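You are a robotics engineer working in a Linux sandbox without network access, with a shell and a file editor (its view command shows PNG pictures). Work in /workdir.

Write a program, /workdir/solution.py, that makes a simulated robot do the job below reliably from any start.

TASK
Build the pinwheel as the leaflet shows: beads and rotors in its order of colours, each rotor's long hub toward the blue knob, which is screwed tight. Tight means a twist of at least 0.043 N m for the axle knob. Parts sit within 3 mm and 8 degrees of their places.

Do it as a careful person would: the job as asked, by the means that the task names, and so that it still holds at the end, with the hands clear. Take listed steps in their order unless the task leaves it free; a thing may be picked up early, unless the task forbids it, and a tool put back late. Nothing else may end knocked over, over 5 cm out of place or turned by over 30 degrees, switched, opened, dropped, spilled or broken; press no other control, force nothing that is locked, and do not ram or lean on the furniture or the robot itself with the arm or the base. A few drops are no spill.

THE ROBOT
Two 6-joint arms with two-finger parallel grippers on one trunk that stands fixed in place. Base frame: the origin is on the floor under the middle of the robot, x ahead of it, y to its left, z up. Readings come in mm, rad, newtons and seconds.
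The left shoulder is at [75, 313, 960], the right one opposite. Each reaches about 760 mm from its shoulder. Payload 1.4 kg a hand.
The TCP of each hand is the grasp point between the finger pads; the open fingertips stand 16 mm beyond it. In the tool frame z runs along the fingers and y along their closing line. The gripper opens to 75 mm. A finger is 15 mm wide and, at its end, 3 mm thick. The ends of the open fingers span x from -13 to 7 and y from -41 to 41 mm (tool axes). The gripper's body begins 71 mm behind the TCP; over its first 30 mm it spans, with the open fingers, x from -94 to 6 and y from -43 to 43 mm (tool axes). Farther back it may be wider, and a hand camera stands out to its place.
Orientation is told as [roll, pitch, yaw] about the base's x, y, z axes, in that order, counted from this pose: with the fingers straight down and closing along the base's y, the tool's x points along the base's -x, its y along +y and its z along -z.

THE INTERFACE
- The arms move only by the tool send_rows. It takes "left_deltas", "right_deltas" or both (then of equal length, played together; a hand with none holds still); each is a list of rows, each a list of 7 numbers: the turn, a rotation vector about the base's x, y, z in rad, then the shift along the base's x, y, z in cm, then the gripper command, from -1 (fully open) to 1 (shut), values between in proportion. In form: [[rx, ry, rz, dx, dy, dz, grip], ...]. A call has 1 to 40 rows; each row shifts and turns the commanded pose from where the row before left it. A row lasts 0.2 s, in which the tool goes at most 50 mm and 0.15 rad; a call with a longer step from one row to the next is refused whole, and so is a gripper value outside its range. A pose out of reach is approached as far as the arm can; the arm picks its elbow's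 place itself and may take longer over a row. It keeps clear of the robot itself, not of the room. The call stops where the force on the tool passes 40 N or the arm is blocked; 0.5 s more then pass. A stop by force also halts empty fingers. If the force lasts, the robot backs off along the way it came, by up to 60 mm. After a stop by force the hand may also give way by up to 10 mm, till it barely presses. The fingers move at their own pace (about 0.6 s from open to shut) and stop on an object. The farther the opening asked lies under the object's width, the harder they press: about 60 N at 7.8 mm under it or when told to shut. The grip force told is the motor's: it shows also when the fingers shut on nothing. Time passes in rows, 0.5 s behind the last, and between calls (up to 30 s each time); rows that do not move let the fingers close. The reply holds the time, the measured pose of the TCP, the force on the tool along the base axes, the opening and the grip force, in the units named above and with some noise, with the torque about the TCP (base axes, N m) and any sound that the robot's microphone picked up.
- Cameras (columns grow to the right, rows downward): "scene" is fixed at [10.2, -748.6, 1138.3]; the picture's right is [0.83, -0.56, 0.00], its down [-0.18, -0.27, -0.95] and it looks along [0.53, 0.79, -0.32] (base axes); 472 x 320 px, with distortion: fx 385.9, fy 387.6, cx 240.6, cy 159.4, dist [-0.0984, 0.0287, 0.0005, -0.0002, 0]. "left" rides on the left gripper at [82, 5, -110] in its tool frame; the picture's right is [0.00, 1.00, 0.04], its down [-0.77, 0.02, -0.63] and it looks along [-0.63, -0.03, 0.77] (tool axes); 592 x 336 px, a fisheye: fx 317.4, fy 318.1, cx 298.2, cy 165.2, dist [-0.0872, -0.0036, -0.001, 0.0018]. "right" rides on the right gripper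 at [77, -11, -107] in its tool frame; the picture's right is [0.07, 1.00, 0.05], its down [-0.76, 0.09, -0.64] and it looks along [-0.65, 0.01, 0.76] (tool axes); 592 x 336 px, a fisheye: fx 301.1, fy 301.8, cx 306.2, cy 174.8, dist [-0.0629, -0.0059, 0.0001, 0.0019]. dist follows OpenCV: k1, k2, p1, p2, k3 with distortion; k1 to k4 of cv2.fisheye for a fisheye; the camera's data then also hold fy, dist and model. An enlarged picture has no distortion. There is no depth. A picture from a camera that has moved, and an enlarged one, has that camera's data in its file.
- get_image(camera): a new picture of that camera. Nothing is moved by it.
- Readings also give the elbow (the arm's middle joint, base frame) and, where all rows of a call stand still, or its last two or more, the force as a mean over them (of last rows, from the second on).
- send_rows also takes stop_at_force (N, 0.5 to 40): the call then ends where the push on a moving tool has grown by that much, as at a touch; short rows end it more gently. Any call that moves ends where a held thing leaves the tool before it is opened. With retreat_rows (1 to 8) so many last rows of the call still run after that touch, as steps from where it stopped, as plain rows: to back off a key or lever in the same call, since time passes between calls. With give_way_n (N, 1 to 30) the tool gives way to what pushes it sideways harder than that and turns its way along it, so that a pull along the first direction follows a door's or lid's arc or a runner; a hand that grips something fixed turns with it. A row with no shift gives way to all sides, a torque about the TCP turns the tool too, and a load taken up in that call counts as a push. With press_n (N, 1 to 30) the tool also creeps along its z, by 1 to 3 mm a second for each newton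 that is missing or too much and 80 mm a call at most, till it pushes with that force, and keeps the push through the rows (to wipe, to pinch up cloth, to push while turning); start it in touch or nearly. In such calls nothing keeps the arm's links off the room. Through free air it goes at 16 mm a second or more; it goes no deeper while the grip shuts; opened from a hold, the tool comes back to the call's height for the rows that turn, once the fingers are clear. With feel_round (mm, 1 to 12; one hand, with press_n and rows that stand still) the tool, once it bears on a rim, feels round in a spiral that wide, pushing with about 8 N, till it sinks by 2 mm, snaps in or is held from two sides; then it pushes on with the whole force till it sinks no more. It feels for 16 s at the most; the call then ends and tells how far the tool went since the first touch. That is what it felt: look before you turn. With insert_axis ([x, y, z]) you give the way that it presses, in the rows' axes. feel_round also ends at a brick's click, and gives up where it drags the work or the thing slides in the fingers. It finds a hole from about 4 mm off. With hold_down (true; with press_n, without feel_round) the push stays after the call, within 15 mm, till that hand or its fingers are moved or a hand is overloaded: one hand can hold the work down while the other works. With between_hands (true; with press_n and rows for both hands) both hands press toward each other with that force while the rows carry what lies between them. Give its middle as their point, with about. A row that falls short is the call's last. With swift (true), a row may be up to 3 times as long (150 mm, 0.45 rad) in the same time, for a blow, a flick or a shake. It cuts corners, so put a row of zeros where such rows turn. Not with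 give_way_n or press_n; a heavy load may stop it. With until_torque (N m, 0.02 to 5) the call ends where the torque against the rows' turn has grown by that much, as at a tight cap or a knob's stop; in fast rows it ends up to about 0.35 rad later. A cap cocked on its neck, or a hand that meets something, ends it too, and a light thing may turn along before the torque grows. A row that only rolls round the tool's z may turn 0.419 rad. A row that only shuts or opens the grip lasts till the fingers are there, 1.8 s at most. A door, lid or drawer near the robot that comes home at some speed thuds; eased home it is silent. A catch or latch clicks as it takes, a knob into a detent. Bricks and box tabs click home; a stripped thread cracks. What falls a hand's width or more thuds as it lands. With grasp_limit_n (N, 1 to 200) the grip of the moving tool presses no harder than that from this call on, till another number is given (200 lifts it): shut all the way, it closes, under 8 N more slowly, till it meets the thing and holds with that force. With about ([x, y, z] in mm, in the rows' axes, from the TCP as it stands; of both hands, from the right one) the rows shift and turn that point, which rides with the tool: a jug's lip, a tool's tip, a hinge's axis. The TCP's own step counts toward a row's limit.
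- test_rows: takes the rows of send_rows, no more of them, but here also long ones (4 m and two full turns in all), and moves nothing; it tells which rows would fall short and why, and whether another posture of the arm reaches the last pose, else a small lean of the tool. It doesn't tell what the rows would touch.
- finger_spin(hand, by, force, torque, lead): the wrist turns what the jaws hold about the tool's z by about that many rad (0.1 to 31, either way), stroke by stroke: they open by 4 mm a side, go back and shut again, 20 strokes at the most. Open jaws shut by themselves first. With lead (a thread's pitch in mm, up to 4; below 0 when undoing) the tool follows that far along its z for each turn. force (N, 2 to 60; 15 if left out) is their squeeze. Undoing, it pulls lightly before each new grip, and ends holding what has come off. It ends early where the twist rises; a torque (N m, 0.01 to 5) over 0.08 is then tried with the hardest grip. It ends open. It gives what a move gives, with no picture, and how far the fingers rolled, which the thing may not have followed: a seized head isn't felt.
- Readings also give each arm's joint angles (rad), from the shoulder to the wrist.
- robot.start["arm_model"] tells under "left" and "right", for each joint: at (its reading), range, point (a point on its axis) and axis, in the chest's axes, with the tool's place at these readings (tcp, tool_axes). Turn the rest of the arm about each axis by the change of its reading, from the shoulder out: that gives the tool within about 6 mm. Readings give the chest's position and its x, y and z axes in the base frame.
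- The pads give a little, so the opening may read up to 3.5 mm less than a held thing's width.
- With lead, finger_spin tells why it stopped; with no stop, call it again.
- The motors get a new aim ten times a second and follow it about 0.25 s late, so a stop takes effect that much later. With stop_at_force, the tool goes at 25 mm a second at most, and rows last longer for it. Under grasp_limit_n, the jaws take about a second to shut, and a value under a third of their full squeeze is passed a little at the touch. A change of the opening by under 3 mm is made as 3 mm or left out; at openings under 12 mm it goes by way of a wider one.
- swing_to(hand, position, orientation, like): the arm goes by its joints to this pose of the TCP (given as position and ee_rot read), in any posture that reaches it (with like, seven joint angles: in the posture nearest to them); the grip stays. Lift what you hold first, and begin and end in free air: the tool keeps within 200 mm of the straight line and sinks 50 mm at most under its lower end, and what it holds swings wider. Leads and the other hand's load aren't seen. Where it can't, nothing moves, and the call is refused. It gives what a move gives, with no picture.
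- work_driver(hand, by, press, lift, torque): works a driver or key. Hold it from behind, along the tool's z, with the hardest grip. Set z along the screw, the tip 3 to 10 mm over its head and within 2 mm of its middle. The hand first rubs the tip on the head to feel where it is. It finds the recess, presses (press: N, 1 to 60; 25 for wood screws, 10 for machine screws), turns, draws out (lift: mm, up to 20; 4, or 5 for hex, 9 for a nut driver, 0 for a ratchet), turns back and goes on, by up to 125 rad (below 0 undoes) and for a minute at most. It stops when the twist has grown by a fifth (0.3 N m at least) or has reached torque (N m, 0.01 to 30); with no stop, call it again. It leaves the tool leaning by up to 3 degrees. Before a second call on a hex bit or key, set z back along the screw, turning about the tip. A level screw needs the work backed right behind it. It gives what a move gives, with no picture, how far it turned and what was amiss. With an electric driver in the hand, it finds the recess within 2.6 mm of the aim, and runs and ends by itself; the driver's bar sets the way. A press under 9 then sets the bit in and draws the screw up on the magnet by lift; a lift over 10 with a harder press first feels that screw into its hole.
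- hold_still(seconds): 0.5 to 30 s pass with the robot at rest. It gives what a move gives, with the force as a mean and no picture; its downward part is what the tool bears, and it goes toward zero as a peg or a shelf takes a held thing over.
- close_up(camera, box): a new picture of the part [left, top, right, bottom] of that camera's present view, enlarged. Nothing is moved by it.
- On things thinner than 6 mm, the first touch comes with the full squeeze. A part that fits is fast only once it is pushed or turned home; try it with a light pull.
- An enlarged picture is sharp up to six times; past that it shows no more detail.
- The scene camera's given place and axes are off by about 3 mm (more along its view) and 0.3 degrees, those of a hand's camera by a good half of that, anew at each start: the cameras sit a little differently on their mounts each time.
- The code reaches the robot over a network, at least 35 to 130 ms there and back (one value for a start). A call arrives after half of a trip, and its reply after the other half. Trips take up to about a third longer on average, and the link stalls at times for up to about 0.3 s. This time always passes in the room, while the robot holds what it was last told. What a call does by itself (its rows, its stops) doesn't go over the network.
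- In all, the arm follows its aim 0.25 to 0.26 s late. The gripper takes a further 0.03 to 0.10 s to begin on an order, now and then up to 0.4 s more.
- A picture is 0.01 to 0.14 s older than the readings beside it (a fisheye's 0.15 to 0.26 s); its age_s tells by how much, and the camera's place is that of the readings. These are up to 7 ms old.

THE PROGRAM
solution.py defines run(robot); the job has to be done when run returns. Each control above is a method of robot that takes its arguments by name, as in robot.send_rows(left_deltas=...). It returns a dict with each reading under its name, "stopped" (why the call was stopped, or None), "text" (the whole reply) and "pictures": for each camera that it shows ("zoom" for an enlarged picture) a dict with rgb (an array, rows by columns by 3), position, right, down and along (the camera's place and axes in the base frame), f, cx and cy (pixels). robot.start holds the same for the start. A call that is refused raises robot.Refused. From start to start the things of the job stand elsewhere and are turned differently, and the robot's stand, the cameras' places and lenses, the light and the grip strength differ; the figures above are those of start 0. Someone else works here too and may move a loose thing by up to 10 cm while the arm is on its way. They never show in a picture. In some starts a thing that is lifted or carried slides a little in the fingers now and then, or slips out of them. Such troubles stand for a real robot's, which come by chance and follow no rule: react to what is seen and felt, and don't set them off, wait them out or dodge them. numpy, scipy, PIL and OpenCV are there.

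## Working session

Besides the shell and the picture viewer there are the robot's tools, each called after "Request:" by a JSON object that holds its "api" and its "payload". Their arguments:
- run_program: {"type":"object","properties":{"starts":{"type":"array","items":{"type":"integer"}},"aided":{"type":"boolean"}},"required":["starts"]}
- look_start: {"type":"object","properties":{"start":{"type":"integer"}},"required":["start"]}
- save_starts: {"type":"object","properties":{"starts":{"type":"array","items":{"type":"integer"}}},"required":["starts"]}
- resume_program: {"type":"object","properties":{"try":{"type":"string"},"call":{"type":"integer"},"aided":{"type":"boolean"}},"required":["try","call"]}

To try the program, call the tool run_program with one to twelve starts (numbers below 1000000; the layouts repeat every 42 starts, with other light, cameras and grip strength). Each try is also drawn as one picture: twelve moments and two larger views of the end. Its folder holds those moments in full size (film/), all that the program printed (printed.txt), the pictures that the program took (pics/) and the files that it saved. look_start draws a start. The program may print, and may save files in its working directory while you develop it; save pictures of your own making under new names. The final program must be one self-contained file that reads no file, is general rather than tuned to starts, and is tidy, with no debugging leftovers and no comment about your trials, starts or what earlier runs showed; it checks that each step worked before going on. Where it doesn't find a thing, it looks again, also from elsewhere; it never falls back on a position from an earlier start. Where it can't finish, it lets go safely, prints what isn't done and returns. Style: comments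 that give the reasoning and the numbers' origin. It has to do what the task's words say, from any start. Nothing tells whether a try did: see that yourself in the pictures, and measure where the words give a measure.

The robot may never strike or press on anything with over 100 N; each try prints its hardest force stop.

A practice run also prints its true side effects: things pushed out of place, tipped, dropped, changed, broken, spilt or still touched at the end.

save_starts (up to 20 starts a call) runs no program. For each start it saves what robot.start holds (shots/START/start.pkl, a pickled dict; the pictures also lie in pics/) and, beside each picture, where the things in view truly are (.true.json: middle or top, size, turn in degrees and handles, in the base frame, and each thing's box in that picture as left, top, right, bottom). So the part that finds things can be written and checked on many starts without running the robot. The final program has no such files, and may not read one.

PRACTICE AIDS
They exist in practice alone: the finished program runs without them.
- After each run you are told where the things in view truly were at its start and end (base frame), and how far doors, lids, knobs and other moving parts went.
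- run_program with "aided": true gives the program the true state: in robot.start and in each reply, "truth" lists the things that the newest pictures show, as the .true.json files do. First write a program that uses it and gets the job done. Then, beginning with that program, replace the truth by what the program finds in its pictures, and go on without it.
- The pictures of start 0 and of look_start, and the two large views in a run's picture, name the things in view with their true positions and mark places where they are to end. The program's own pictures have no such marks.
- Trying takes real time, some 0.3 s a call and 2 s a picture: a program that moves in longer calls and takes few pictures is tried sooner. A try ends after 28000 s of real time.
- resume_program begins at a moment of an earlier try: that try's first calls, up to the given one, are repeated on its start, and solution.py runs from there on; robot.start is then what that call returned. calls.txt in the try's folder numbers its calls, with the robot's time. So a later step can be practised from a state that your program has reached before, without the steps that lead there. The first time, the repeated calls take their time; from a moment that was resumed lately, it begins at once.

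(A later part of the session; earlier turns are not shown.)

```bash
cd /workdir && cat src/g_calibrate.py src/h_handle.py
```

```text
# ---------------------------------------------------------------- calibration
# The hands are read some degrees and up to 30 mm off, and the fits leave half a millimetre.
# So both cameras first look at the foot from many postures. That gives each arm's errors, the
# foot's place and the kit's scale, all in one frame in which the table is level.

class Calibration:
    # What is expected beforehand. Per arm: shift and turn of its base, the same of its camera's
    # mount, zero errors of five joints. Then the foot's place, its turn and the kit's scale.
    ARM = [10, 8, 3, 0.015, 0.015, 0.02, 1.5, 1.5, 2, 0.004, 0.004, 0.004, 0.03, 0.03, 0.05, 0.05, 0.05]
    PRIOR = np.array(ARM + ARM + [50, 50, 30, 0.2, 0.03])

    def __init__(self, room, foot):
        self.room, self.foot, self.first = room, foot, foot.pose
        self.x, self.doubt = np.zeros(len(self.PRIOR)), np.eye(len(self.PRIOR))
        self.sights = []    # each a view and the foot's pose in its camera's frame, at scale 1

    def adopt(self, x):
        x = x * self.PRIOR
        self.room.left.set_errors(x[:17])
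        self.room.right.set_errors(x[17:34])
        self.foot.pose = self.first.stepped(np.r_[x[34:37], 0, 0, x[37]])
        Thing.scale = 1 + x[38]
        self.room.table = self.foot.pose.p[2] - Foot.height * Thing.scale

    def expected(self, views):
        arm = views[0].arm
        camera = arm.tool(arm.true(np.array([v.read for v in views]), np.array([v.slack for v in views]))) @ arm.mount
        seen = camera.inv() @ self.foot.pose
        return Pose(seen.R, seen.p / Thing.scale)

    def misfit(self, x):
        self.adopt(x)
        misses = []
        for arm in self.room.arms:
            mine = [s for s in self.sights if s[0].arm is arm]
            if mine:
                seen = Pose([s[1].R for s in mine], [s[1].p for s in mine])
                misses.append(self.expected([s[0] for s in mine]).step_to(seen) / [0.5, 0.5, 0.6, 0.003, 0.003, 0.002])
        return np.vstack(misses)

    def add(self, view, pose):
        seen = view.pose.inv() @ squared_with(pose, self.foot.pose)
        self.sights.append((view, Pose(seen.R, seen.p / Thing.scale)))
        result = least_squares(lambda x: np.r_[self.misfit(x).ravel(), x], self.x, loss="soft_l1", f_scale=2, max_nfev=12)
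        self.x, self.doubt = result.x, np.linalg.inv(result.jac.T @ result.jac)
        self.adopt(self.x)

    def sight(self, arm):
        """Looks for the foot as widely as the doubt that is left calls for."""
        guesses = []
        for x in [*RANDOM.multivariate_normal(self.x, self.doubt, 20), self.x]:
            self.adopt(x)
            guesses.append((arm.pose @ arm.mount).inv() @ self.foot.pose)
        spread = np.std([Pose().step_to(guesses[-1].inv() @ g) for g in guesses], 0) + [1, 1, 1, 0.005, 0.005, 0.005]
        view = self.room.picture(arm, self.foot.points(), [self.foot], 8 + 2.5 * spread[:3].max())
        guess = self.foot.pose
        if spread[:3].max() > 6:
            guess = Pose(guess.R, [*foot_places(view, self.room.table), guess.p][0])
        fit = fit_foot(view, [guess], np.minimum(spread, [6, 6, 12, 0.06, 0.06, 0.06]))
        if fit:
            self.add(view, fit.pose)

    def tour(self, arm, count, stride, margin):
        """Sights from postures as unlike those so far as the room allows."""
        n = 5000
        ways = direction(RANDOM.uniform(-np.pi, np.pi, n), np.arcsin(RANDOM.uniform(0.45, 1, n)))
        q, _ = self.room.viewpoints(arm, self.foot.points(), ways, RANDOM.uniform(200, 400, n), [self.foot])
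        q = q[norm(q - arm.q) < max(stride, np.percentile(norm(q - arm.q), 3))]
        q = q[self.room.gauge(arm)(q) > margin]
        visited = [arm.true(view.read, view.slack) for view, _ in self.sights if view.arm is arm]
        stops = []
        for _ in range(min(count, len(q))):
            stops.append(q[norm(q[:, None] - np.array(visited + stops)).min(1).argmax()])
        while stops:
            if self.room.go_to_first(arm, [stops.pop(int(norm(stops - arm.q).argmin()))], margin) is not None:
                self.sight(arm)


def squared_with(pose, other):
    """The pose of a square thing, turned by whole quarters to agree best with the other."""
    return max((pose @ Pose(rot(Z, k * np.pi / 2)) for k in range(4)), key=lambda p: p.x @ other.x)


def foot_places(view, table):
    """Where the foot may be, on that part of the table where both arms can work."""
    foot = Foot(Pose())
    found = Map([view], (200, -400), (800, 400), 4).matches(foot.marks(), foot.turns, table)
    return [(pose @ foot.resting()).p for score, pose in found if score > 0.3]


def fit_foot(view, guesses, spread):
    fit = max((Foot(guess).fit([view], spread) for guess in guesses), key=lambda f: f.score)
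    fit = Foot(fit.pose).fit([view], [2, 2, 4, 0.02, 0.02, 0.02])
    # A true fit lays over 80 % of the outline on edges, a false one under 60 %.
    return fit if fit.share > 0.72 and fit.count > 40 else None


def foot_sights(room, arm):
    """Views, each with what may be the foot's pose. Nothing is known of the table yet, so the arm stays high."""
    for yaw, pitch in ((35, 1.5), (25, 1.3), (50, 1.5), (10, 1.5), (45, 1.2), (65, 1.3), (-10, 1.3)):
        room.make_way(arm)
        room.go(arm, np.array([-arm.outward * yaw * DEG, 0.1, 1.4, pitch, 0, 0]))
        # Any likely height will do to lay out the picture; the fit finds the distance from the size.
        for place in foot_places(room.picture(arm), arm.stand.p[2] - 180)[:3]:
            view = room.picture(arm, place + drum(95, -30, 0))
            fit = fit_foot(view, [Pose(rot(Z, turn * DEG), place) for turn in range(0, 90, 15)], [8, 8, 20, 0.07, 0.07, 0.1])
            if fit and angle_between(fit.pose.z, Z) < 10 * DEG:
                yield view, fit.pose


def find_foot(room):
    """A sight by each camera. Uncalibrated, they agree within 45 mm if both are of the foot."""
    for left in foot_sights(room, room.left):
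        for right in foot_sights(room, room.right):
            if norm(left[1].p - right[1].p) < 80:
                return left, right
    raise Trouble("the foot wasn't found")


def calibrate(room):
    room.rest()
    first = find_foot(room)
    seen = first[0][1]
    foot = Foot(Pose(rot(Z, heading(seen.x)), seen.p))
    room.things.append(foot)
    calibration = Calibration(room, foot)
    for view, pose in first:
        calibration.add(view, pose)
    # Until they are surveyed: low things anywhere on the table, and the leaflet behind the foot.
    behind = [(x, y, z) for y in (-600, 600) for x, z in ((10, 0), (120, 250), (900, 0), (900, 250))]
    room.unknown = [room.layer(50), hull(foot.pose.p + behind)]
    for arm in room.arms:   # a resting arm is less in the other's way when it is turned outward
        arm.rest[0] = arm.outward * np.clip((room.elbow_room(arm) - 420) / 330, 0, 0.3)
    room.rest()
    for arm in room.arms:
        calibration.tour(arm, 3, 1.3, 45)
        calibration.tour(arm, 9, 9.0, 30)
        room.go(arm, arm.rest)
        if sum(view.arm is arm for view, _ in calibration.sights) < 8:
            raise Trouble(f"the {arm.side} camera doesn't see the foot well enough to calibrate its arm")
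    return calibration


# ---------------------------------------------------------------- picking and putting

HOVER = 45      # height from which a thing is looked at last and taken; over all that lies round it
MARGIN = 5.5    # between each open finger and the thing
DETOUR = 2.5    # as much strain as it is worth to put a thing down and take it anew


def strain(room, arm, thing, grips, places):
    """For each grip and each column of places, how hard it is for the arm to hold the thing at all
    of that column: near the end of a joint's range, stretched out or close to something.
    Infinite where it can't."""
    clearance = room.gauge(arm, [thing], thing.width + 2 * MARGIN)
    q = arm.joints(places[:, None] @ grips[:, None])
    leeway = arm.leeway(q).min(0)
    cost = np.where(leeway > 0.06, 0.08 / np.abs(leeway) + 3 * np.clip(1.1 - q[..., 2].min(0), 0, 1), np.inf)
    for at in q:
        fine = np.isfinite(cost)
        if fine.any():
            gap = clearance(at[fine])
            # The balls stand up to 4 mm proud of the real hand, so a slight overlap is a last resort.
            cost[fine] += np.where(gap > -4, 4 / np.maximum(gap, 1) + 3 * np.maximum(1 - gap, 0), np.inf)
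    return cost


def along(poses, way, distances):
    """A row of the poses for each distance."""
    return poses[None].shifted(np.reshape(distances, (-1, 1, 1)) * way)


class Choice:
    """Per arm and grip, the easiest column of the places: its strain and its first pose."""

    def __init__(self, room, thing, places):
        self.grips, dislike = thing.grips()
        cost = np.array([strain(room, arm, thing, self.grips, places) for arm in room.arms])
        self.cost, self.poses = cost.min(2) + dislike / 2, places[0, cost.argmin(2)]

    @classmethod
    def lying(cls, room, thing, pose):
        return cls(room, thing, along(thing.alike(pose), Z, [0, HOVER]))

    def to(self, other):
        return (self.cost + other.cost).min()


def free_spots(room, thing, count=24):
    """Poses, well apart, in which the thing could lie with room round it."""
    n = 4000
    places = np.c_[RANDOM.uniform(215, 560, n), RANDOM.uniform(-450, 450, n), np.zeros(n)]
    places[:, 2] = room.floor(places)
    poses = Pose(rot(Z, RANDOM.uniform(-np.pi, np.pi, n)), places) @ thing.resting()
    # The table's edge isn't known, but there is table all over between the things on it.
    table = Solids([hull(np.vstack([t.points() for t in room.all((Tray, Foot))]))])
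    others = Solids([s for t in room.things if t is not thing for s in t.solids()])
    gap = np.full(n, np.inf)
    for points in outline_points(thing, poses).swapaxes(0, 1):
        points[:, 2] = room.table + 12  # a level at which rims and rests are met
        gap = np.minimum(gap, np.where(table.distance(points) > 0, -100, others.distance(points)))
    poses = poses[gap >= min(25, np.sort(gap)[-count])]
    chosen = [0]
    while len(chosen) < count:
        chosen.append(norm(poses.p[:, None] - poses.p[chosen]).min(1).argmax())
    return [poses[i] for i in set(chosen)]


def look_at(room, arm, thing, spread, least=0.6):
    """A close-up of the thing from where the camera is; corrects its pose if it is seen there."""
    view = room.picture(arm, thing.focus(), [thing], 6 + 5 * max(spread[:3]))
    fit = thing.fit([view], spread)
    if fit.share > least:
        thing.pose = fit.pose
    return fit.share > least


def seize(room, arm, thing, grip, way):
    """Closes the fingers on the thing, coming from that way."""
    tool = thing.pose @ grip
    if norm(arm.pose.p - tool.p - way) > 15:
        room.go(arm, arm.joints(tool.shifted(way)))
    arm.grip(thing.width + 2 * MARGIN)
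    arm.slide(tool.shifted(25 * unit(way)))
    arm.settle(tool.shifted(25 * unit(way)), 16 * Z, 1.5)
    arm.slide(tool, 0.2, False)
    for _ in range(2):
        if norm(arm.pose(16 * Z) - tool(16 * Z)) > 1.2:
            arm.nudge(16 * Z, tool(16 * Z), free=False)
    arm.grip(0, grasp_limit_n=thing.squeeze)
    if not -4.5 < arm.width - thing.width < 1.5:    # the pads give by up to 3.5 mm
        arm.grip(max(arm.width, thing.width) + 2 * MARGIN)
        arm.slide(tool.shifted(way), free=False)
        raise Lost(f"the fingers missed the {thing}")
    arm.held, arm.grasp = thing, arm.pose.inv() @ thing.pose
    arm.grasp = arm.grasp.shifted(-Y * (arm.grasp @ grip).p[1])     # the jaws have centred it


def pick(room, thing, here, there):
    """Takes the thing in the way that suits both choices best. Gives the arm, and the pose there."""
    best = np.unravel_index((here.cost + there.cost).argmin(), here.cost.shape)
    arm, grip, thing.pose = room.arms[best[0]], here.grips[best[1]], here.poses[best]
    room.make_way(arm)
    arm.opening = 60
    hover = (thing.pose @ grip).shifted(HOVER * Z)
    if Solids(room.solids([thing])).hide((hover @ arm.mount).p, thing.focus()).mean() > 0.3:
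        room.look_from(arm, thing.focus(), Z, 0.25, 170, [thing])
    else:
        room.go(arm, arm.joints(hover))
    if not look_at(room, arm, thing, thing.lying_spread):
        raise Lost(f"the {thing} isn't where it was")
    seize(room, arm, thing, grip, HOVER * Z)
    arm.slide((thing.pose @ grip).shifted(HOVER * Z), free=False)
    return arm, there.poses[best]


def let_go(arm, way):
    thing, arm.held = arm.held, None
    arm.grip(thing.width + 2 * MARGIN)
    arm.slide(arm.pose.shifted(way), 0.4, False)


def put(room, arm, pose):
    thing, tool = arm.held, pose @ arm.grasp.inv()
    room.go(arm, arm.joints(tool.shifted(HOVER * Z)))
    arm.slide(tool, 0.2, False)
    let_go(arm, HOVER * Z)
    thing.pose = pose


def fetch(room, thing, there):
    """Gives the arm that holds the thing in a grip with which it can take it there. Where no grip
    suits both ends well, the thing is first moved to a spot from which one does."""
    here = Choice.lying(room, thing, thing.pose)
    if here.to(there) > here.cost.min() + there.cost.min() + DETOUR:
        spots = [Choice.lying(room, thing, pose) for pose in free_spots(room, thing)]
        spot = min(spots, key=lambda s: here.to(s) + s.to(there))
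        if spot.to(there) + here.to(spot) - here.cost.min() < here.to(there):
            put(room, *pick(room, thing, here, spot))
            here = spot
    if not np.isfinite(here.to(there)):
        raise NoWay(f"no grip suits the {thing}")
    return pick(room, thing, here, there)[0]
```

```bash
cd /workdir && cat src/i_join.py
```

```text
# ---------------------------------------------------------------- joining two parts
# The arm alone gets a part to within 2 to 5 mm of its place. So the other hand's camera looks
# at the part and its host from two sides, and the part's grasp is corrected by what it sees.

def sightlines(room, eye, face, sights, without):
    """Joints, ways and distances from which the camera sees a face. sights are the least and the
    greatest sine of its angle over the face."""
    n = 6000
    ways = turned(face.R, direction(RANDOM.uniform(-np.pi, np.pi, n), np.arcsin(RANDOM.uniform(*sights, n))))
    far = 150 + 320 * RANDOM.uniform(size=n) ** 2
    q, i = room.viewpoints(eye, face(np.vstack([corners((-6, -6, 0.5), (6, 6, 10)), -4 * Z])), ways, far, without)
    return q, ways[i], far[i]


def from_two_sides(room, eye, face, sights, focus, without, shoot, read):
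    """Takes the camera round a face, until read makes sense of what shoot got at two places well
    apart. The newest pictures come first."""
    q, ways, far = sightlines(room, eye, face, sights, without)
    clear = room.gauge(eye)(q) > 25
    q, ways, far = q[clear], ways[clear], far[clear]
    # Best are near views that take in all of the focus, with the table as a plain background,
    # but not from so high that its top glares.
    seen = eye.lens.inside(eye.lens.project(focus, eye.tool(q) @ eye.mount)).mean(1)
    cost = far / 200 - 2 * seen - np.minimum(ways[:, 2], 0.3) + 3 * np.maximum(ways[:, 2] - 0.7, 0)
    visits = []
    for _ in range(min(5, len(q))):
        partners = [way for way, _ in visits] or ways
        order = np.argsort(cost + 1 / (norm(np.cross(ways[:, None], partners)).max(1) + 0.01) + 0.3 * norm(q - eye.q))
        went = room.go_to_first(eye, q[order])
        way = ways[order[went or 0]]
        cost += 2 * (angle_between(ways, way) < 0.25)
        if went is not None:
            views = shoot()
            for other_way, other_views in visits:
                result = norm(np.cross(way, other_way)) > 0.4 and read(views + other_views)
                if result:
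                    return result
            visits.append((way, views))


class Joint:
    """A held thing on its way onto or into a host. Depths count from the host's mouth."""

    def __init__(self, room, arm, host, spin):
        self.room, self.arm, self.eye = room, arm, room.other(arm)
        self.thing, self.host, self.spin = arm.held, host, spin
        self.sway = np.multiply(host.standing_spread, [2, 1, 0.3, 1, 1, 1])     # the host's spread when it is touched
        self.squint = np.zeros(3)   # how far the watching camera is off, where it stands now

    goal = property(lambda self: self.host.mouth() @ self.spin)
    depth = property(lambda self: -self.goal.inv()(self.thing.pose.p)[2])

    def tool(self, depth):
        return self.goal.shifted(-np.multiply.outer(depth, self.goal.z)) @ self.arm.grasp.inv()

    def pictures(self):
        """Close-ups of the mouth and of the whole host."""
        frames = self.goal(drum(18, -35, 35)), self.host.focus()
        return [self.room.picture(self.eye, frame, [self.thing, self.host]) for frame in frames]

    def read(self, views, host_spread, wobble):
        """The fits of host and thing, or None if either is in doubt."""
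        host = self.host.fit([view.amended(self.thing) for view in views], host_spread, wobble)
        close = [view.amended(self.host, -shift) for view, shift in zip(views, host.shifts)][::2]
        thing = self.thing.fit(close, self.thing.held_spread, wobble / 3)
        if len(close) > 1 and min(thing.shares) < 0.8:  # it may have slid or swivelled between the pads
            slid = self.thing.fit(close, (5, 2, 5, 0.02, 0.12, 0.02), wobble / 3, self.arm.grasp.inv() @ Pose(p=8 * Z))
            thing = slid if slid.score > 1.1 * thing.score else thing
        if host.share > 0.55 and min(thing.shares) > 0.55:
            return host, thing

    def study(self, host_spread):
        face = self.goal.shifted(-max(self.depth + 5, 0) * self.goal.z)
        fits = from_two_sides(self.room, self.eye, face, self.thing.sights, self.host.focus(), [self.thing, self.host],
                              self.pictures, lambda views: self.read(views, host_spread, 0.6))
        self.squint = fits[0].shifts[0] if fits else np.zeros(3)
        return fits

    def measure(self):
        """A large correction moves the wrist, with errors of its own, and so calls for another look."""
        for _ in range(3):
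            fits = self.study(self.host.standing_spread)
            if not fits:
                raise Trouble(f"the {self.thing} isn't seen at the {self.host}")
            step = self.thing.pose.step_to(fits[1].pose)
            self.host.pose, self.thing.pose = fits[0].pose, fits[1].pose
            self.arm.grasp = self.arm.pose.inv() @ self.thing.pose
            if norm(step[:3]) < 7 and norm(step[3:]) < 4 * DEG:
                return
            self.stand_off()

    def glance(self):
        """Where the thing is against the mouth, which it may be pushing aside. One view mostly does."""
        views = [view.amended(None, -self.squint) for view in self.pictures()]
        fits = self.read(views, self.sway, 0) or self.study(self.sway)
        if fits:
            return (self.host.mouth(fits[0].pose) @ self.spin).inv()(fits[1].pose.p)

    def mouth_now(self):
        views = [view.amended(self.thing, -self.squint) for view in self.pictures()]
        return self.host.mouth(self.host.fit(views, self.sway).pose)

    def is_on(self, depth):
        """A part that rides on the rim is off the middle, and only seems a little deep. One that is
        well on may be hidden, but then the arm's readings tell its place well enough."""
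        at = self.glance() if depth < 5 else self.mouth_now().inv()(self.thing.pose.p)
        return at is not None and norm(at[:2]) < 5 and -at[2] > max(depth, 0.3 + 0.5 * norm(at[:2]))

    def approach(self):
        self.room.go(self.arm, self.arm.joints(self.tool(-25)))
        self.stand_off()

    def stand_off(self):
        self.arm.slide(self.tool(-9), free=False)
        self.arm.settle(self.tool(-9), self.arm.grasp.p, 2.5)

    def run_up(self, bite):
        """Each move ends about 0.7 mm off at random. Steps that all go the same way share the same
        friction, so their misses can be averaged. On the level axle, a touch tips the pinwheel up
        and folds the wrist down; a part that comes a little high is helped on by that."""
        arm, point, axis = self.arm, self.arm.grasp.p, self.goal.z
        marks = self.goal.p - np.outer([-15, -10, -7, -4.5, -2, bite], axis) + 0.8 * (Z - axis[2] * axis)
        arm.settle(self.tool(-7), point, 5)
        arm.nudge(point, marks[0])
        arm.nudge(point, marks[1])
        for here, there, share in zip(marks[1:], marks[2:], (0.5, 0.4, 0.3, 0.25)):
            step = there - here + share * (here - self.thing.pose.p)
            arm.creep(point, np.linspace(0, step, int(norm(step) / 1.5) + 2)[1:])

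    def stir(self, point, radii):
        """Takes a point of the tool round the axis, in circles that pass through these radii."""
        turns = np.arange(1, 8 * len(radii) + 9) / 8
        circles = direction(2 * np.pi * turns) * np.interp(turns, range(len(radii) + 2), [0, *radii, 0])[:, None]
        self.arm.creep(point, turned(self.goal.R, circles))

    def coax(self, depth):
        """Whether the thing is that deep, if need be after stirring it off a rim or shoulder. The
        host goes along for the first 3 mm or so."""
        if self.is_on(depth):
            return True
        self.stir(self.arm.grasp.p, (2.7, 4.1, 5.5))
        return self.is_on(depth)

    def enter(self, least, go_on):
        """Just in, which does no harm if it misses; then go_on takes it so deep that there is no doubt."""
        for _ in range(8):
            self.measure()
            self.run_up(3.5)
            if self.coax(least) and go_on():
                return
            self.stand_off()
        raise Trouble(f"the {self.thing} doesn't go onto the {self.host}")

    def reach(self, depth):
        """How much of that depth the arm can follow, with room to open the fingers."""
        depths = np.linspace(self.depth, depth, 40)
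        q = self.arm.joints(self.tool(depths))
        clearance = self.room.gauge(self.arm, [self.thing], self.thing.width + 2 * MARGIN)
        return depths[np.cumprod((clearance(q) > 0) & (self.arm.leeway(q) > 0.03))[1:].sum()]

    def inspect(self, depth, within):
        """Makes sure that the thing, now free of the fingers, sits that deep."""
        room, thing = self.room, self.thing
        thing.pose = self.goal.shifted(-depth * self.goal.z)
        top = thing.pose @ Pose(p=thing.height * thing.scale * Z)

        def read(views):
            fit = thing.fit(views, (2.5, 2.5, within, *thing.held_spread[3:]), 0.6)
            return min(fit.shares) > 0.55 and fit

        for eye in self.arm, self.eye:
            room.make_way(eye)
            fit = from_two_sides(room, eye, top, (0.25, 0.85), thing.focus(), [thing, self.host],
                                 lambda: [room.picture(eye, thing.focus(), [thing], 20)], read)
            if fit:
                thing.pose = fit.pose
                return self.depth > depth - within
        raise Lost(f"the {thing} isn't seen on the {self.host}")

    def thread(self, depth):
        """Slides a loose part toward its depth. Its weight or the next part does the rest."""
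        def go_on():
            self.arm.slide(self.tool(15), 0.1, False)
            return self.coax(11.5)

        self.enter(1.2, go_on)
        self.room.make_way(self.arm)
        self.arm.slide(self.tool(self.reach(depth - 1)), 0.2, False)
        left_at = depth if self.goal.z[2] > 0.9 else self.depth
        let_go(self.arm, (20 + self.depth) * self.goal.z)
        on = self.inspect(left_at, 5)
        self.thing.pose = self.goal.shifted(-depth * self.goal.z)
        return on

    def push(self, depth, most):
        """Pushes a newton harder whenever the thing hardly moves, until it stands still at that
        depth. A square part wedges when the hand is a hair to one side; wiggling frees it."""
        arm, force, stalls = self.arm, 2, 0
        while stalls < 3 and force <= most:
            was = self.depth
            if arm.lean(self.tool(min(was + 1, depth)), arm.grasp.p, -force * self.goal.z):
                break
            if self.depth < min(was + 1.5, depth - 2) and force > 3:
                self.stir(8 * Z, (2.5, 2.5))
            if self.depth < was + 1.5:
                force, stalls = force + 1, stalls + (self.depth > depth - 2)
        arm.lean(self.tool(min(self.depth, depth)), arm.grasp.p, 0 * Z)

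    def press(self, depth):
        """Seats a close-fitting part. From 8 mm on it stands by itself, and mostly drops home when let go."""
        def go_on():
            self.room.make_way(arm)
            self.push(depth, 8)
            return self.depth > 8

        arm = self.arm
        self.enter(0.6, go_on)
        for most in 8, 12, 16, None:
            let_go(arm, -35 * arm.pose.z)
            home = self.inspect(depth, 2.5)
            if home or not most:
                return home
            self.room.make_way(arm)
            seize(self.room, arm, self.thing, arm.grasp.inv(), -35 * (self.thing.pose @ arm.grasp.inv()).z)
            self.push(depth, most)


class Screwing(Joint):
    """The knob on the axle's thread. Angles count clockwise from the spin that it came in."""
    PITCH = 1.0
    # The twist asked for is 0.043 N m. With this grip the pads slip at about 0.2 N m, which is
    # half of what would tip the pinwheel over.
    TWIST, SQUEEZE = 0.07, 10
    FRICTION = 0.08     # the most that the twist reads while the knob turns freely

    twist = property(lambda self: self.arm.moment @ self.goal.z)
    angle = property(lambda self: -heading((self.goal.inv() @ self.thing.pose).x))

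    def joints(self, angles, depth):
        return self.arm.joints(self.goal.shifted(-depth * self.goal.z) @ Pose(rot(Z, -angles)) @ self.arm.grasp.inv())

    def arc(self):
        """How far the hand can turn to either side."""
        clearance = self.room.gauge(self.arm, [self.thing], self.thing.width + 2 * MARGIN + 3)
        ends = []
        for angles in np.outer([-1, 1], np.arange(0, 120, 5) * DEG):
            q = np.array([self.joints(angles, depth) for depth in (-5, 3)])
            ends.append(angles[np.cumprod(((self.arm.leeway(q) > 0.06) & (clearance(q) > 0)).all(0)[1:]).sum()])
        return ends

    def turn(self, start, end, depth, pace, free=False, **options):
        return self.arm.follow(self.joints(np.linspace(start, end, 12), depth), pace, free, **options)

    def engage(self):
        """Sets the knob on with a turn, and tries it with a light pull, which has to draw the axle
        along. Gives the angle that it is left at."""
        for _ in range(8):
            self.measure()
            self.run_up(3)
            end = min(self.arc()[1], 60 * DEG)
            self.turn(0, end, 3, 0.4)
            self.turn(end, end, -5, 0.4)
            if self.goal.inv()(self.mouth_now().p)[2] > 3:
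                self.turn(end, end, 3, 0.4)
                return end
            self.turn(end, end, -12, 0.4)
            self.turn(end, 0, -12, 0.6)
            self.stand_off()
        raise Trouble("the knob doesn't catch the thread")

    def screw(self, seat):
        """Stroke by stroke. Where the twist rises, a little more shows whether the knob is tight:
        the pads then slip, and the twist stays."""
        arm, knob, more = self.arm, self.thing, 12 * DEG
        angle, depth, tight = self.engage(), 3.0, False
        self.room.make_way(arm)
        start, end = self.arc()
        for _ in range(int(12 * 2 * np.pi / max(end - start - more, more))):
            arm.grip(knob.width + 2 * MARGIN + 3)
            arm.grasp = Pose(arm.grasp.R, (-3, 0, 5) - 7 * arm.grasp.z)     # in the middle of the pads
            self.turn(angle, start, depth, 1.0, True)
            arm.grip(0, grasp_limit_n=self.SQUEEZE)
            stopped = self.turn(start, end - more, depth, 0.9, until_torque=self.TWIST)
            angle = np.clip(self.angle, start, end)
            if stopped or self.twist > self.TWIST:
                self.turn(angle, angle + more, depth, 0.3)
                angle, tight = angle + more, self.twist > 0.043 + self.FRICTION
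            depth = min(depth + self.PITCH * (angle - start) / (2 * np.pi), seat)
            if tight:
                break
        let_go(arm, 25 * self.goal.z)
        return self.inspect(seat, 2.5) and tight
```

```bash
cd /workdir && cat src/j_survey.py src/k_build.py; cat dev/full.py dev/hooks.py
```

```text
# ---------------------------------------------------------------- finding things

def overview(room, arm, low, high):
    """Pictures that between them show that part of the table, from near and from above where the arm can."""
    points = RANDOM.uniform([*low, room.table + 10], [*high, room.table + 10], (250, 3))
    q = RANDOM.uniform([-1.3, -0.4, 0.9, 0.7, -0.6, -1.9], [1.3, 1.0, 2.0, 1.45, 0.6, 1.9], (2500, 6))
    q = q[np.abs((arm.tool(q) @ arm.mount).p[:, 2] - room.table - 340) < 70]
    q = q[room.gauge(arm)(q) > 35]
    camera = arm.tool(q) @ arm.mount
    seen = camera.inv()(points)
    shown = arm.lens.inside(arm.lens.project(seen, Pose()), 20) & (unit(seen)[..., 2] > 0.65)
    shown &= ~Solids(arm.screens(arm.mount.inv())).hide(np.zeros(3), seen)
    # A spot is shown the better the more pixels it gets; 1 is straight down from 400 mm.
    quality = shown * np.minimum(400 ** 2 * (camera.p[:, 2:] - room.table) / norm(seen) ** 3, 1)
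    need, stops, views = np.ones(len(points)), [], []
    while len(stops) < 7 and (need ** 2).mean() > 0.015:
        best = (quality @ need ** 2).argmax()
        need *= 1 - 0.75 * quality[best]
        stops.append(q[best])
        quality[best] = 0
    while stops:
        if room.go_to_first(arm, [stops.pop(int(norm(stops - arm.q).argmin()))]) is not None:
            views.append(room.picture(arm, without=room.things))
    return views


def side_of(room, arm):
    """Two corners of the arm's side of the table, from the foot to the end of its reach."""
    x, y, _ = room.all(Foot)[0].pose.p
    out = y + arm.outward * 620
    return np.array([(170, min(y, out)), (x + 310, max(y, out))])


def try_places(room, thing, flat, count):
    """The free places at which the map shows the thing best; it is given the size seen there."""
    found = []
    for span in thing.spans:
        thing.span = span
        found += [(score, span, pose) for score, pose in flat.matches(thing.marks(), thing.turns, room.table + thing.raised)]
    others = Solids([s for t in room.things if t is not thing and not isinstance(t, Tray) for s in t.solids()])
    found = [f for f in sorted(found, key=lambda f: -f[0]) if f[0] > 0.3 and others.distance(f[2].p + 10 * Z) > 0
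             and (thing.raised or room.floor(f[2].p) == room.table)]
    for _, thing.span, pose in found[:count]:
        yield Pose(pose.R, [*pose.p[:2], room.floor(pose.p) if thing.raised else room.table])


def find_large(room, thing, flat):
    """For things that the overview shows well enough."""
    for thing.pose in try_places(room, thing, flat, 4):
        fit = thing.fit(flat.views[-7:], thing.lying_spread, 1.0)
        if fit.share > 0.6:
            thing.pose, thing.span = fit.pose, thing.span and thing.span * (1 + fit.x[6])
            return True
    return False


def fit_lying(thing, place, views):
    """The best fit among the ways that it may lie in at this place."""
    fits = []
    for lie in thing.lies():
        thing.pose = place @ lie
        fits.append(thing.fit(views, np.multiply(thing.lying_spread, 2), 0.7))
    return max(fits, key=lambda fit: fit.score)


def find_part(room, arm, thing, flat):
    """A place counts if the part's outline fits close-ups from two sides."""
    for place in try_places(room, thing, flat, 4):
        thing.pose = place @ thing.lies()[0]
        views, back, focus = [], heading(arm.stand.p - place.p), thing.focus()
        for side in (-1, 1):
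            try:
                room.look_from(arm, focus, direction(back + side, 62 * DEG), 0.25, 190, room.all(Tray) + [thing])
            except NoWay:
                break
            views.append(room.picture(arm, focus, [thing], 25))
            fit = fit_lying(thing, place, views)
            if min(fit.shares) < 0.6:
                break
        else:
            thing.pose, thing.spans = fit.pose, [thing.span]
            return True
    return False


def survey(room):
    """Each arm looks over its own side, first for what belongs there, and then for whatever is
    still missing. Large things come first, since bits of them may look like the small ones."""
    colours = "green", "white", "orange"
    left = [Leaflet(Pose()), StickTray(Pose()), Stick(Pose()), *(Bead(Pose(), c) for c in colours), Block(Pose()),
            Spacer(Pose()), Spacer(Pose())]
    right = [left[0], Tray(Pose()), *(Rotor(Pose(), c) for c in colours), Knob(Pose())]
    views = []
    for arm, wanted in zip(room.arms * 3, [left, right] + [left + right[2:], right + left[2:]] * 2):
        wanted = [thing for thing in wanted if thing not in room.things]
        if not wanted:
            continue
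        room.make_way(arm)
        low, high = side_of(room, arm)
        fine = Map(overview(room, arm, low, high), low, high, 2)
        views += fine.views
        coarse = Map(views, low - (0, 250), high + (0, 250), 4)
        for thing in wanted:
            if find_part(room, arm, thing, fine) if thing.raised else find_large(room, thing, coarse):
                room.things.append(thing)
            if room.all(Leaflet):
                room.unknown = [room.layer(35)]
    missing = [str(thing) for thing in left + right[1:] if thing not in room.things]
    if missing:
        raise Trouble("not found: " + ", ".join(missing))


def find_again(room, thing):
    """Looks round the place where it was, and then over the whole table."""
    near = min(room.arms, key=lambda arm: norm(arm.stand.p - thing.pose.p))
    was, middle = thing.pose, thing.points().mean(0)[:2]
    for arm, bounds in [(near, (middle - 190, middle + 190))] + [(arm, side_of(room, arm)) for arm in (near, room.other(near))]:
        room.make_way(arm)
        if find_part(room, arm, thing, Map(overview(room, arm, *bounds), *bounds, 2)):
            return
    thing.pose = was
    raise Trouble(f"the {thing} is nowhere to be seen")


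def read_leaflet(room):
    """The colours of the beads from the bottom up, and of the rotors from the block outward."""
    leaflet = room.all(Leaflet)[0]
    spots = leaflet.on_sheet(Leaflet.beads + Leaflet.rotors, leaflet.pose)
    for arm in room.arms * 2:
        room.make_way(arm)
        try:
            room.look_from(arm, spots, (leaflet.pose @ leaflet.sheet).z, 0.25, 350, [leaflet], 30)
        except NoWay:
            continue
        pose = leaflet.fit([room.picture(arm, without=[leaflet])], leaflet.lying_spread).pose
        view, orders = room.picture(arm, spots, margin=25), []
        for places, radius in ((Leaflet.beads, 2.5), (Leaflet.rotors, 4)):
            patches = [leaflet.on_sheet(place + ring(radius, 0)[:, :2], pose) for place in places]
            # Of the three colours, green is the least red and orange the most, by over 0.25 each.
            red = colour_axes(view.sample(view.project(patches)))[..., 1].mean(1)
            if np.diff(np.sort(red)).min() > 0.12:
                orders.append([("green", "white", "orange")[rank] for rank in red.argsort().argsort()])
        if len(orders) == 2:
            return orders
    raise Trouble("the leaflet can't be read")


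# ---------------------------------------------------------------- the job

# How deep each part goes, at scale 1, as measured on the built pinwheel.
STICK_DEPTH, BLOCK_DEPTH, SHAFT, KNOB_DEPTH = 23.7, 18.0, 102.9, 9.4


def places_on(host, thing, spins, depth):
    """The poses that the hand must be able to give a part: before the mouth, and well on."""
    mouth = host.mouth()
    places = along(mouth @ spins, mouth.z, [25, 0, -min(depth, 80 if mouth.z[2] > 0.9 else 45)])
    return places @ Pose(rot(Z, [[0], [0], [-thing.stroke]]))


def choice_at(room, host, thing, spins, depth):
    """An arm suits the worse the fewer places the other one has to watch from."""
    there = Choice(room, thing, places_on(host, thing, spins, depth))
    for cost, arm in zip(there.cost, room.arms):
        cost += 150 / (1 + len(sightlines(room, room.other(arm), host.mouth(), thing.sights, [thing, host])[0]))
    return there


def axle_spin(room, block, stick):
    """The block fits the square stick in four ways. This is the one that suits the arms best."""
    lying, costs = block.pose, []
    for k in range(4):
        trips = [(Choice.lying(room, block, lying), choice_at(room, stick, block, stick.spins()[[k]], BLOCK_DEPTH))]
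        block.pose = stick.mouth().shifted(-BLOCK_DEPTH * Z) @ stick.spins()[k]
        trips += [(Choice.lying(room, part, part.pose), choice_at(room, block, part, part.spins(), part.height + 15))
                  for part in room.all((Spacer, Rotor, Knob))]
        block.pose = lying
        costs.append(sum(min(a.to(b), a.cost.min() + b.cost.min() + DETOUR, 100) for a, b in trips))
    return stick.spins()[[np.argmin(costs)]]


def set_down(room, arm):
    """Puts what the arm holds on a free spot, as it lies there by itself."""
    thing = arm.held
    spots = [thing.alike(pose) for pose in free_spots(room, thing)]
    spots = Pose(np.concatenate([s.R for s in spots]), np.concatenate([s.p for s in spots]))
    cost = strain(room, arm, thing, arm.grasp.inv()[None], along(spots, Z, [0, HOVER]))
    if not np.isfinite(cost.min()):
        raise NoWay(f"no place to put the {thing} down")
    put(room, arm, spots[cost.argmin()])


def join(room, thing, host, depth, spins):
    arm = fetch(room, thing, choice_at(room, host, thing, spins, depth))
    spin = spins[strain(room, arm, thing, arm.grasp.inv()[None], places_on(host, thing, spins, depth)).argmin()]
    joint = (Screwing if isinstance(thing, Knob) else Joint)(room, arm, host, spin)
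    joint.approach()
    if not (joint.screw if isinstance(thing, Knob) else joint.thread if isinstance(thing, Turned) else joint.press)(depth):
        raise Trouble(f"the {thing} isn't home")


def mount(room, thing, host, depth, spins=None):
    """Fetches a part and joins it to its host, starting afresh when something goes amiss."""
    for _ in range(4):
        try:
            return join(room, thing, host, depth * Thing.scale, spins or thing.spins())
        except Trouble as trouble:
            holders = [arm for arm in room.arms if arm.held]
            if not holders and not isinstance(trouble, Lost):
                raise
            print(f"{trouble}; starting that step afresh")
            if holders:
                set_down(room, holders[0])
            else:
                find_again(room, thing)
    raise Trouble(f"the {thing} couldn't be fitted")


def build(room, done):
    calibrate(room)
    survey(room)
    bead_colours, rotor_colours = read_leaflet(room)
    foot, stick, block, knob = (room.all(kind)[0] for kind in (Foot, Stick, Block, Knob))
    beads, rotors = ([thing for colour in colours for thing in room.all(kind) if thing.colour == colour]
                     for kind, colours in ((Bead, bead_colours), (Rotor, rotor_colours)))
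    first, last = room.all(Spacer)
    steps = [(stick, foot, STICK_DEPTH)]
    steps += [(bead, stick, Stick.height - STICK_DEPTH - i * Bead.height) for i, bead in enumerate(beads)]
    steps += [(block, stick, BLOCK_DEPTH)]
    depth = SHAFT
    for thing in first, *rotors, last:
        steps += [(thing, block, depth)]
        depth -= thing.height
    return steps + [(knob, block, KNOB_DEPTH)]
def tr(*names): return [(t['name'][-5:], t['centre'], t['yaw'], t['tilt']) for t in TRUTH.get('now', []) if any(n in t['name'] for n in names) and t['centre'][2] > 0]
_pick = pick
def pick(*a):
    r = _pick(*a); arm = r[0]; g = arm.grasp.inv(); say('picked', arm.held, arm.side, g.p, g.z, 'w', arm.width, round(arm.held.width, 1), 'cost %.1f' % a[2].to(a[3])); return r
_gl = Joint.glance
def gl(s): r = _gl(s); say('  glance', r, 'believed', s.goal.inv()(s.thing.pose.p)); return r
Joint.glance = gl
_mn = Joint.mouth_now
def mn(s): r = _mn(s); say('  deep', (r @ s.spin).inv()(s.thing.pose.p), 'believed', s.goal.inv()(s.thing.pose.p)); return r
Joint.mouth_now = mn
_me = Joint.measure
def me(s):
    h, g = s.host.mouth(), s.arm.grasp; _me(s); say('  measured host', dd(h, s.host.mouth()), 'grasp', dd(g, s.arm.grasp))
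Joint.measure = me
_in = Joint.inspect
def ins(s, depth, within): r = _in(s, depth, within); say('  inspected', s.thing, r, s.goal.inv()(s.thing.pose.p), 'want %.1f' % depth); return r
Joint.inspect = ins
_cr = Arm.creep
def cr(s, *a):
    if len(a[1]) > 30: say('     stir')
    return _cr(s, *a)
Arm.creep = cr
_le = Arm.lean; PUSH = []
def le(s, tool, point, force):
    r = _le(s, tool, point, force); PUSH.append('%d:%.1f' % (round(norm(force)), s.pose(point)[2] % 100))
    if not norm(force): say('  push', ' '.join(PUSH)); PUSH.clear()
    return r
Arm.lean = le
_tu = Screwing.turn
def tu(s, a, b, d, *k, **o):
    r = _tu(s, a, b, d, *k, **o)
    if o and (r or s.twist > 0.05) or k[0] == 0.3: say('  stroke %d %d d %.1f M %d w %.1f' % (a / DEG, s.angle / DEG, d, 1000 * s.arm.moment @ s.goal.z, s.arm.width))
    return r
Screwing.turn = tu
_fp = find_part
def find_part(room, arm, thing, flat):
    n = COUNT[0]; r = _fp(room, arm, thing, flat)
    if not r or COUNT[0] - n > 5: say('find', thing, r, COUNT[0] - n, thing.pose.p)
    return r
FIRST, LAST = 0, 11
def run(robot):
    robot = Spy(robot); room = None
    try:
        if BLOB: room, steps = restore(robot, BLOB)
        else:
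            room = Room(robot); DRAW[0] = False; _su = survey
            def su(room): DRAW[0] = True; say('calibrated %.4f' % Thing.scale); _su(room)
            globals()['survey'] = su
            steps = build(room, []); say([s[0].colour for s in steps])
        for i, (thing, host, depth) in list(enumerate(steps))[FIRST:LAST]:
            checkpoint('s%d' % i, (room, steps))
            mount(room, thing, host, depth, axle_spin(room, thing, host) if isinstance(thing, Block) else None)
        room.rest(); say('DONE')
    except Exception: print_exc()
    if room: dump(room)
# ================= dev hooks (not in the final program)
import pickle, time, traceback
np.set_printoptions(precision=1, suppress=True, linewidth=220)
T0 = time.time(); COUNT = [0]; NOW = [0.0]; VERB = [False]; SAVED = []; TRUTH = {}; DRAW = [True]
def say(*a):
    s = ' '.join(['[%3d %4.0f]' % (COUNT[0], NOW[0])] + [str(x) for x in a]); open('log.txt', 'a').write(s + '\n')
    if a[0] in ('DONE', 'SAID'): _print(s, flush=True)
_print = print
def print(*a, **k): say('SAID', *a)
def print_exc():
    t = traceback.format_exc(); say(t); say('SAID', t.strip().split('\n')[-1])
class Spy:
    def __init__(s, r): s.r = r; s.start = r.start; s.Refused = r.Refused; s.note(r.start)
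    def note(s, r):
        NOW[0] = r.get('time_s', NOW[0]); s.last = r
        if 'truth' in r: TRUTH['now'] = r['truth']; TRUTH.setdefault('start', r['truth'])
    def __getattr__(s, n):
        def f(**k):
            r = getattr(s.r, n)(**k); COUNT[0] += 1; s.note(r)
            if r.get('stopped'): say('STOPPED', r['stopped'][:75])
            for l in r['text'].split('\n'):
                if l and n == 'send_rows' and not l.startswith(('time_s', 'left_', 'right_', 'chest', 'left joints', 'right joints', 'stopped in', 'stops so far')): say('TEXT', l[:150])
            return r
        return f
def overlay(view, fit=None, i=0, txt=''):
    im = view.rgb.astype(np.float32); im = np.clip(im * np.clip(230 / np.percentile(im, 98), 1, 2.5), 0, 255).astype(np.uint8).copy()
    for fit in (fit if isinstance(fit, list) else [fit] if fit else []):
        p = fit.probes[i]; on = fit.on_edge[i] if hasattr(fit, 'on_edge') else np.zeros(len(p.u), bool)
        for u, o in zip(p.u, on):
            cv2.polylines(im, [np.rint(u[1:4] * 16).astype(np.int32)], False, (0, 255, 255) if o else (255, 0, 255), 1, cv2.LINE_AA, 4)
        txt += ' %.2f' % fit.shares[i]
    cv2.putText(im, txt, (4, 22), 0, 0.75, (255, 255, 255), 5); cv2.putText(im, txt, (4, 22), 0, 0.75, (200, 0, 0), 2)
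    return im
def show(name, im): cv2.imwrite(name + '.jpg', im[..., ::-1], [cv2.IMWRITE_JPEG_QUALITY, 90])
_picture = Arm.picture
def picture(self, *a, **k):
    v = _picture(self, *a, **k); v.n = COUNT[0]; v.truth = TRUTH.get('now'); v.width = self.width; v.fits = {}; w = copy.copy(v); w.rgb = w.image = None; SAVED.append(w); return v
Arm.picture = picture
_fit = Thing.fit
def fit_(self, views, *a, **k):
    f = _fit(self, views, *a, **k)
    if VERB[0]: say('    fit', self, [v.n for v in views], f.x[:3], f.x[3:6] / DEG, (np.array(f.shares) * 100).round().astype(int))
    if DRAW[0]:
        for i, v in enumerate(views):
            show('f%04d_%s' % (v.n, type(self).__name__), overlay(v, f, i, '%d %s' % (v.n, self)))
            v.__dict__.setdefault('fits', {})[str(self)] = (f.pose.R, f.pose.p, f.share)
    return f
Thing.fit = fit_
def dump(room, extra=None):
    out = []
    for v in SAVED:
        out.append(dict(n=v.n, side=v.arm.side, R=v.pose.R, p=v.pose.p, screens=v.screens, truth=v.truth, read=v.read, slack=v.slack,
                        width=v.width, fits=getattr(v, 'fits', {}), tag=getattr(v, 'tag', '')))
    pickle.dump(dict(views=out, scale=Thing.scale, table=room.table, things=[(str(t), t.pose.R, t.pose.p) for t in room.things],
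                     arms={a.side: (a.base.R, a.base.p, a.mount.R, a.mount.p, a.offset) for a in room.arms}, extra=extra, wrench=WRENCH), open('log.pkl', 'wb'))
def pp(pose): return '%s z%s' % (pose.p, (pose.z * 100).round())
def dd(a, b): d = a.step_to(b); return '%s %s' % (d[:3], d[3:] / DEG)

import io, base64, zlib
class _P(pickle.Pickler):
    def persistent_id(s, o):
        if isinstance(o, type) and globals().get(o.__name__) is o and o.__module__ == Pose.__module__: return o.__name__
        if isinstance(o, Spy): return 'robot'
        if isinstance(o, np.ndarray) and o.size > 100000: return 'big'
def checkpoint(name, state):
    b = io.BytesIO(); _P(b).dump((state, Thing.scale, COUNT[0], TRUTH)); open('cp_%s.bin' % name, 'wb').write(zlib.compress(b.getvalue())); say('CHECKPOINT', name)
def restore(robot, blob):
    class U(pickle.Unpickler):
        def persistent_load(s, n): return robot if n == 'robot' else None if n == 'big' else globals()[n]
    state, Thing.scale, COUNT[0], t = U(io.BytesIO(zlib.decompress(blob))).load(); TRUTH.update(t); return state
BLOB = None
WRENCH = []
_send = Arm.send
def send(self, aims, **o):
    r = _send(self, aims, **o); l = self.robot.last
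    WRENCH.append((COUNT[0], self.side, bool(r), self.aim.copy(), self.read.copy(), np.r_[l[self.side + '_wrist_force'], l[self.side + '_moment']])); return r
Arm.send = send
def torques(read, w):
    P = links(read + 1e-4 * np.eye(7, 6, -1))[3]; J = P[0].step_to(P[1:]) / 1e-4 * [1e-3, 1e-3, 1e-3, 1, 1, 1]; return J @ w
```

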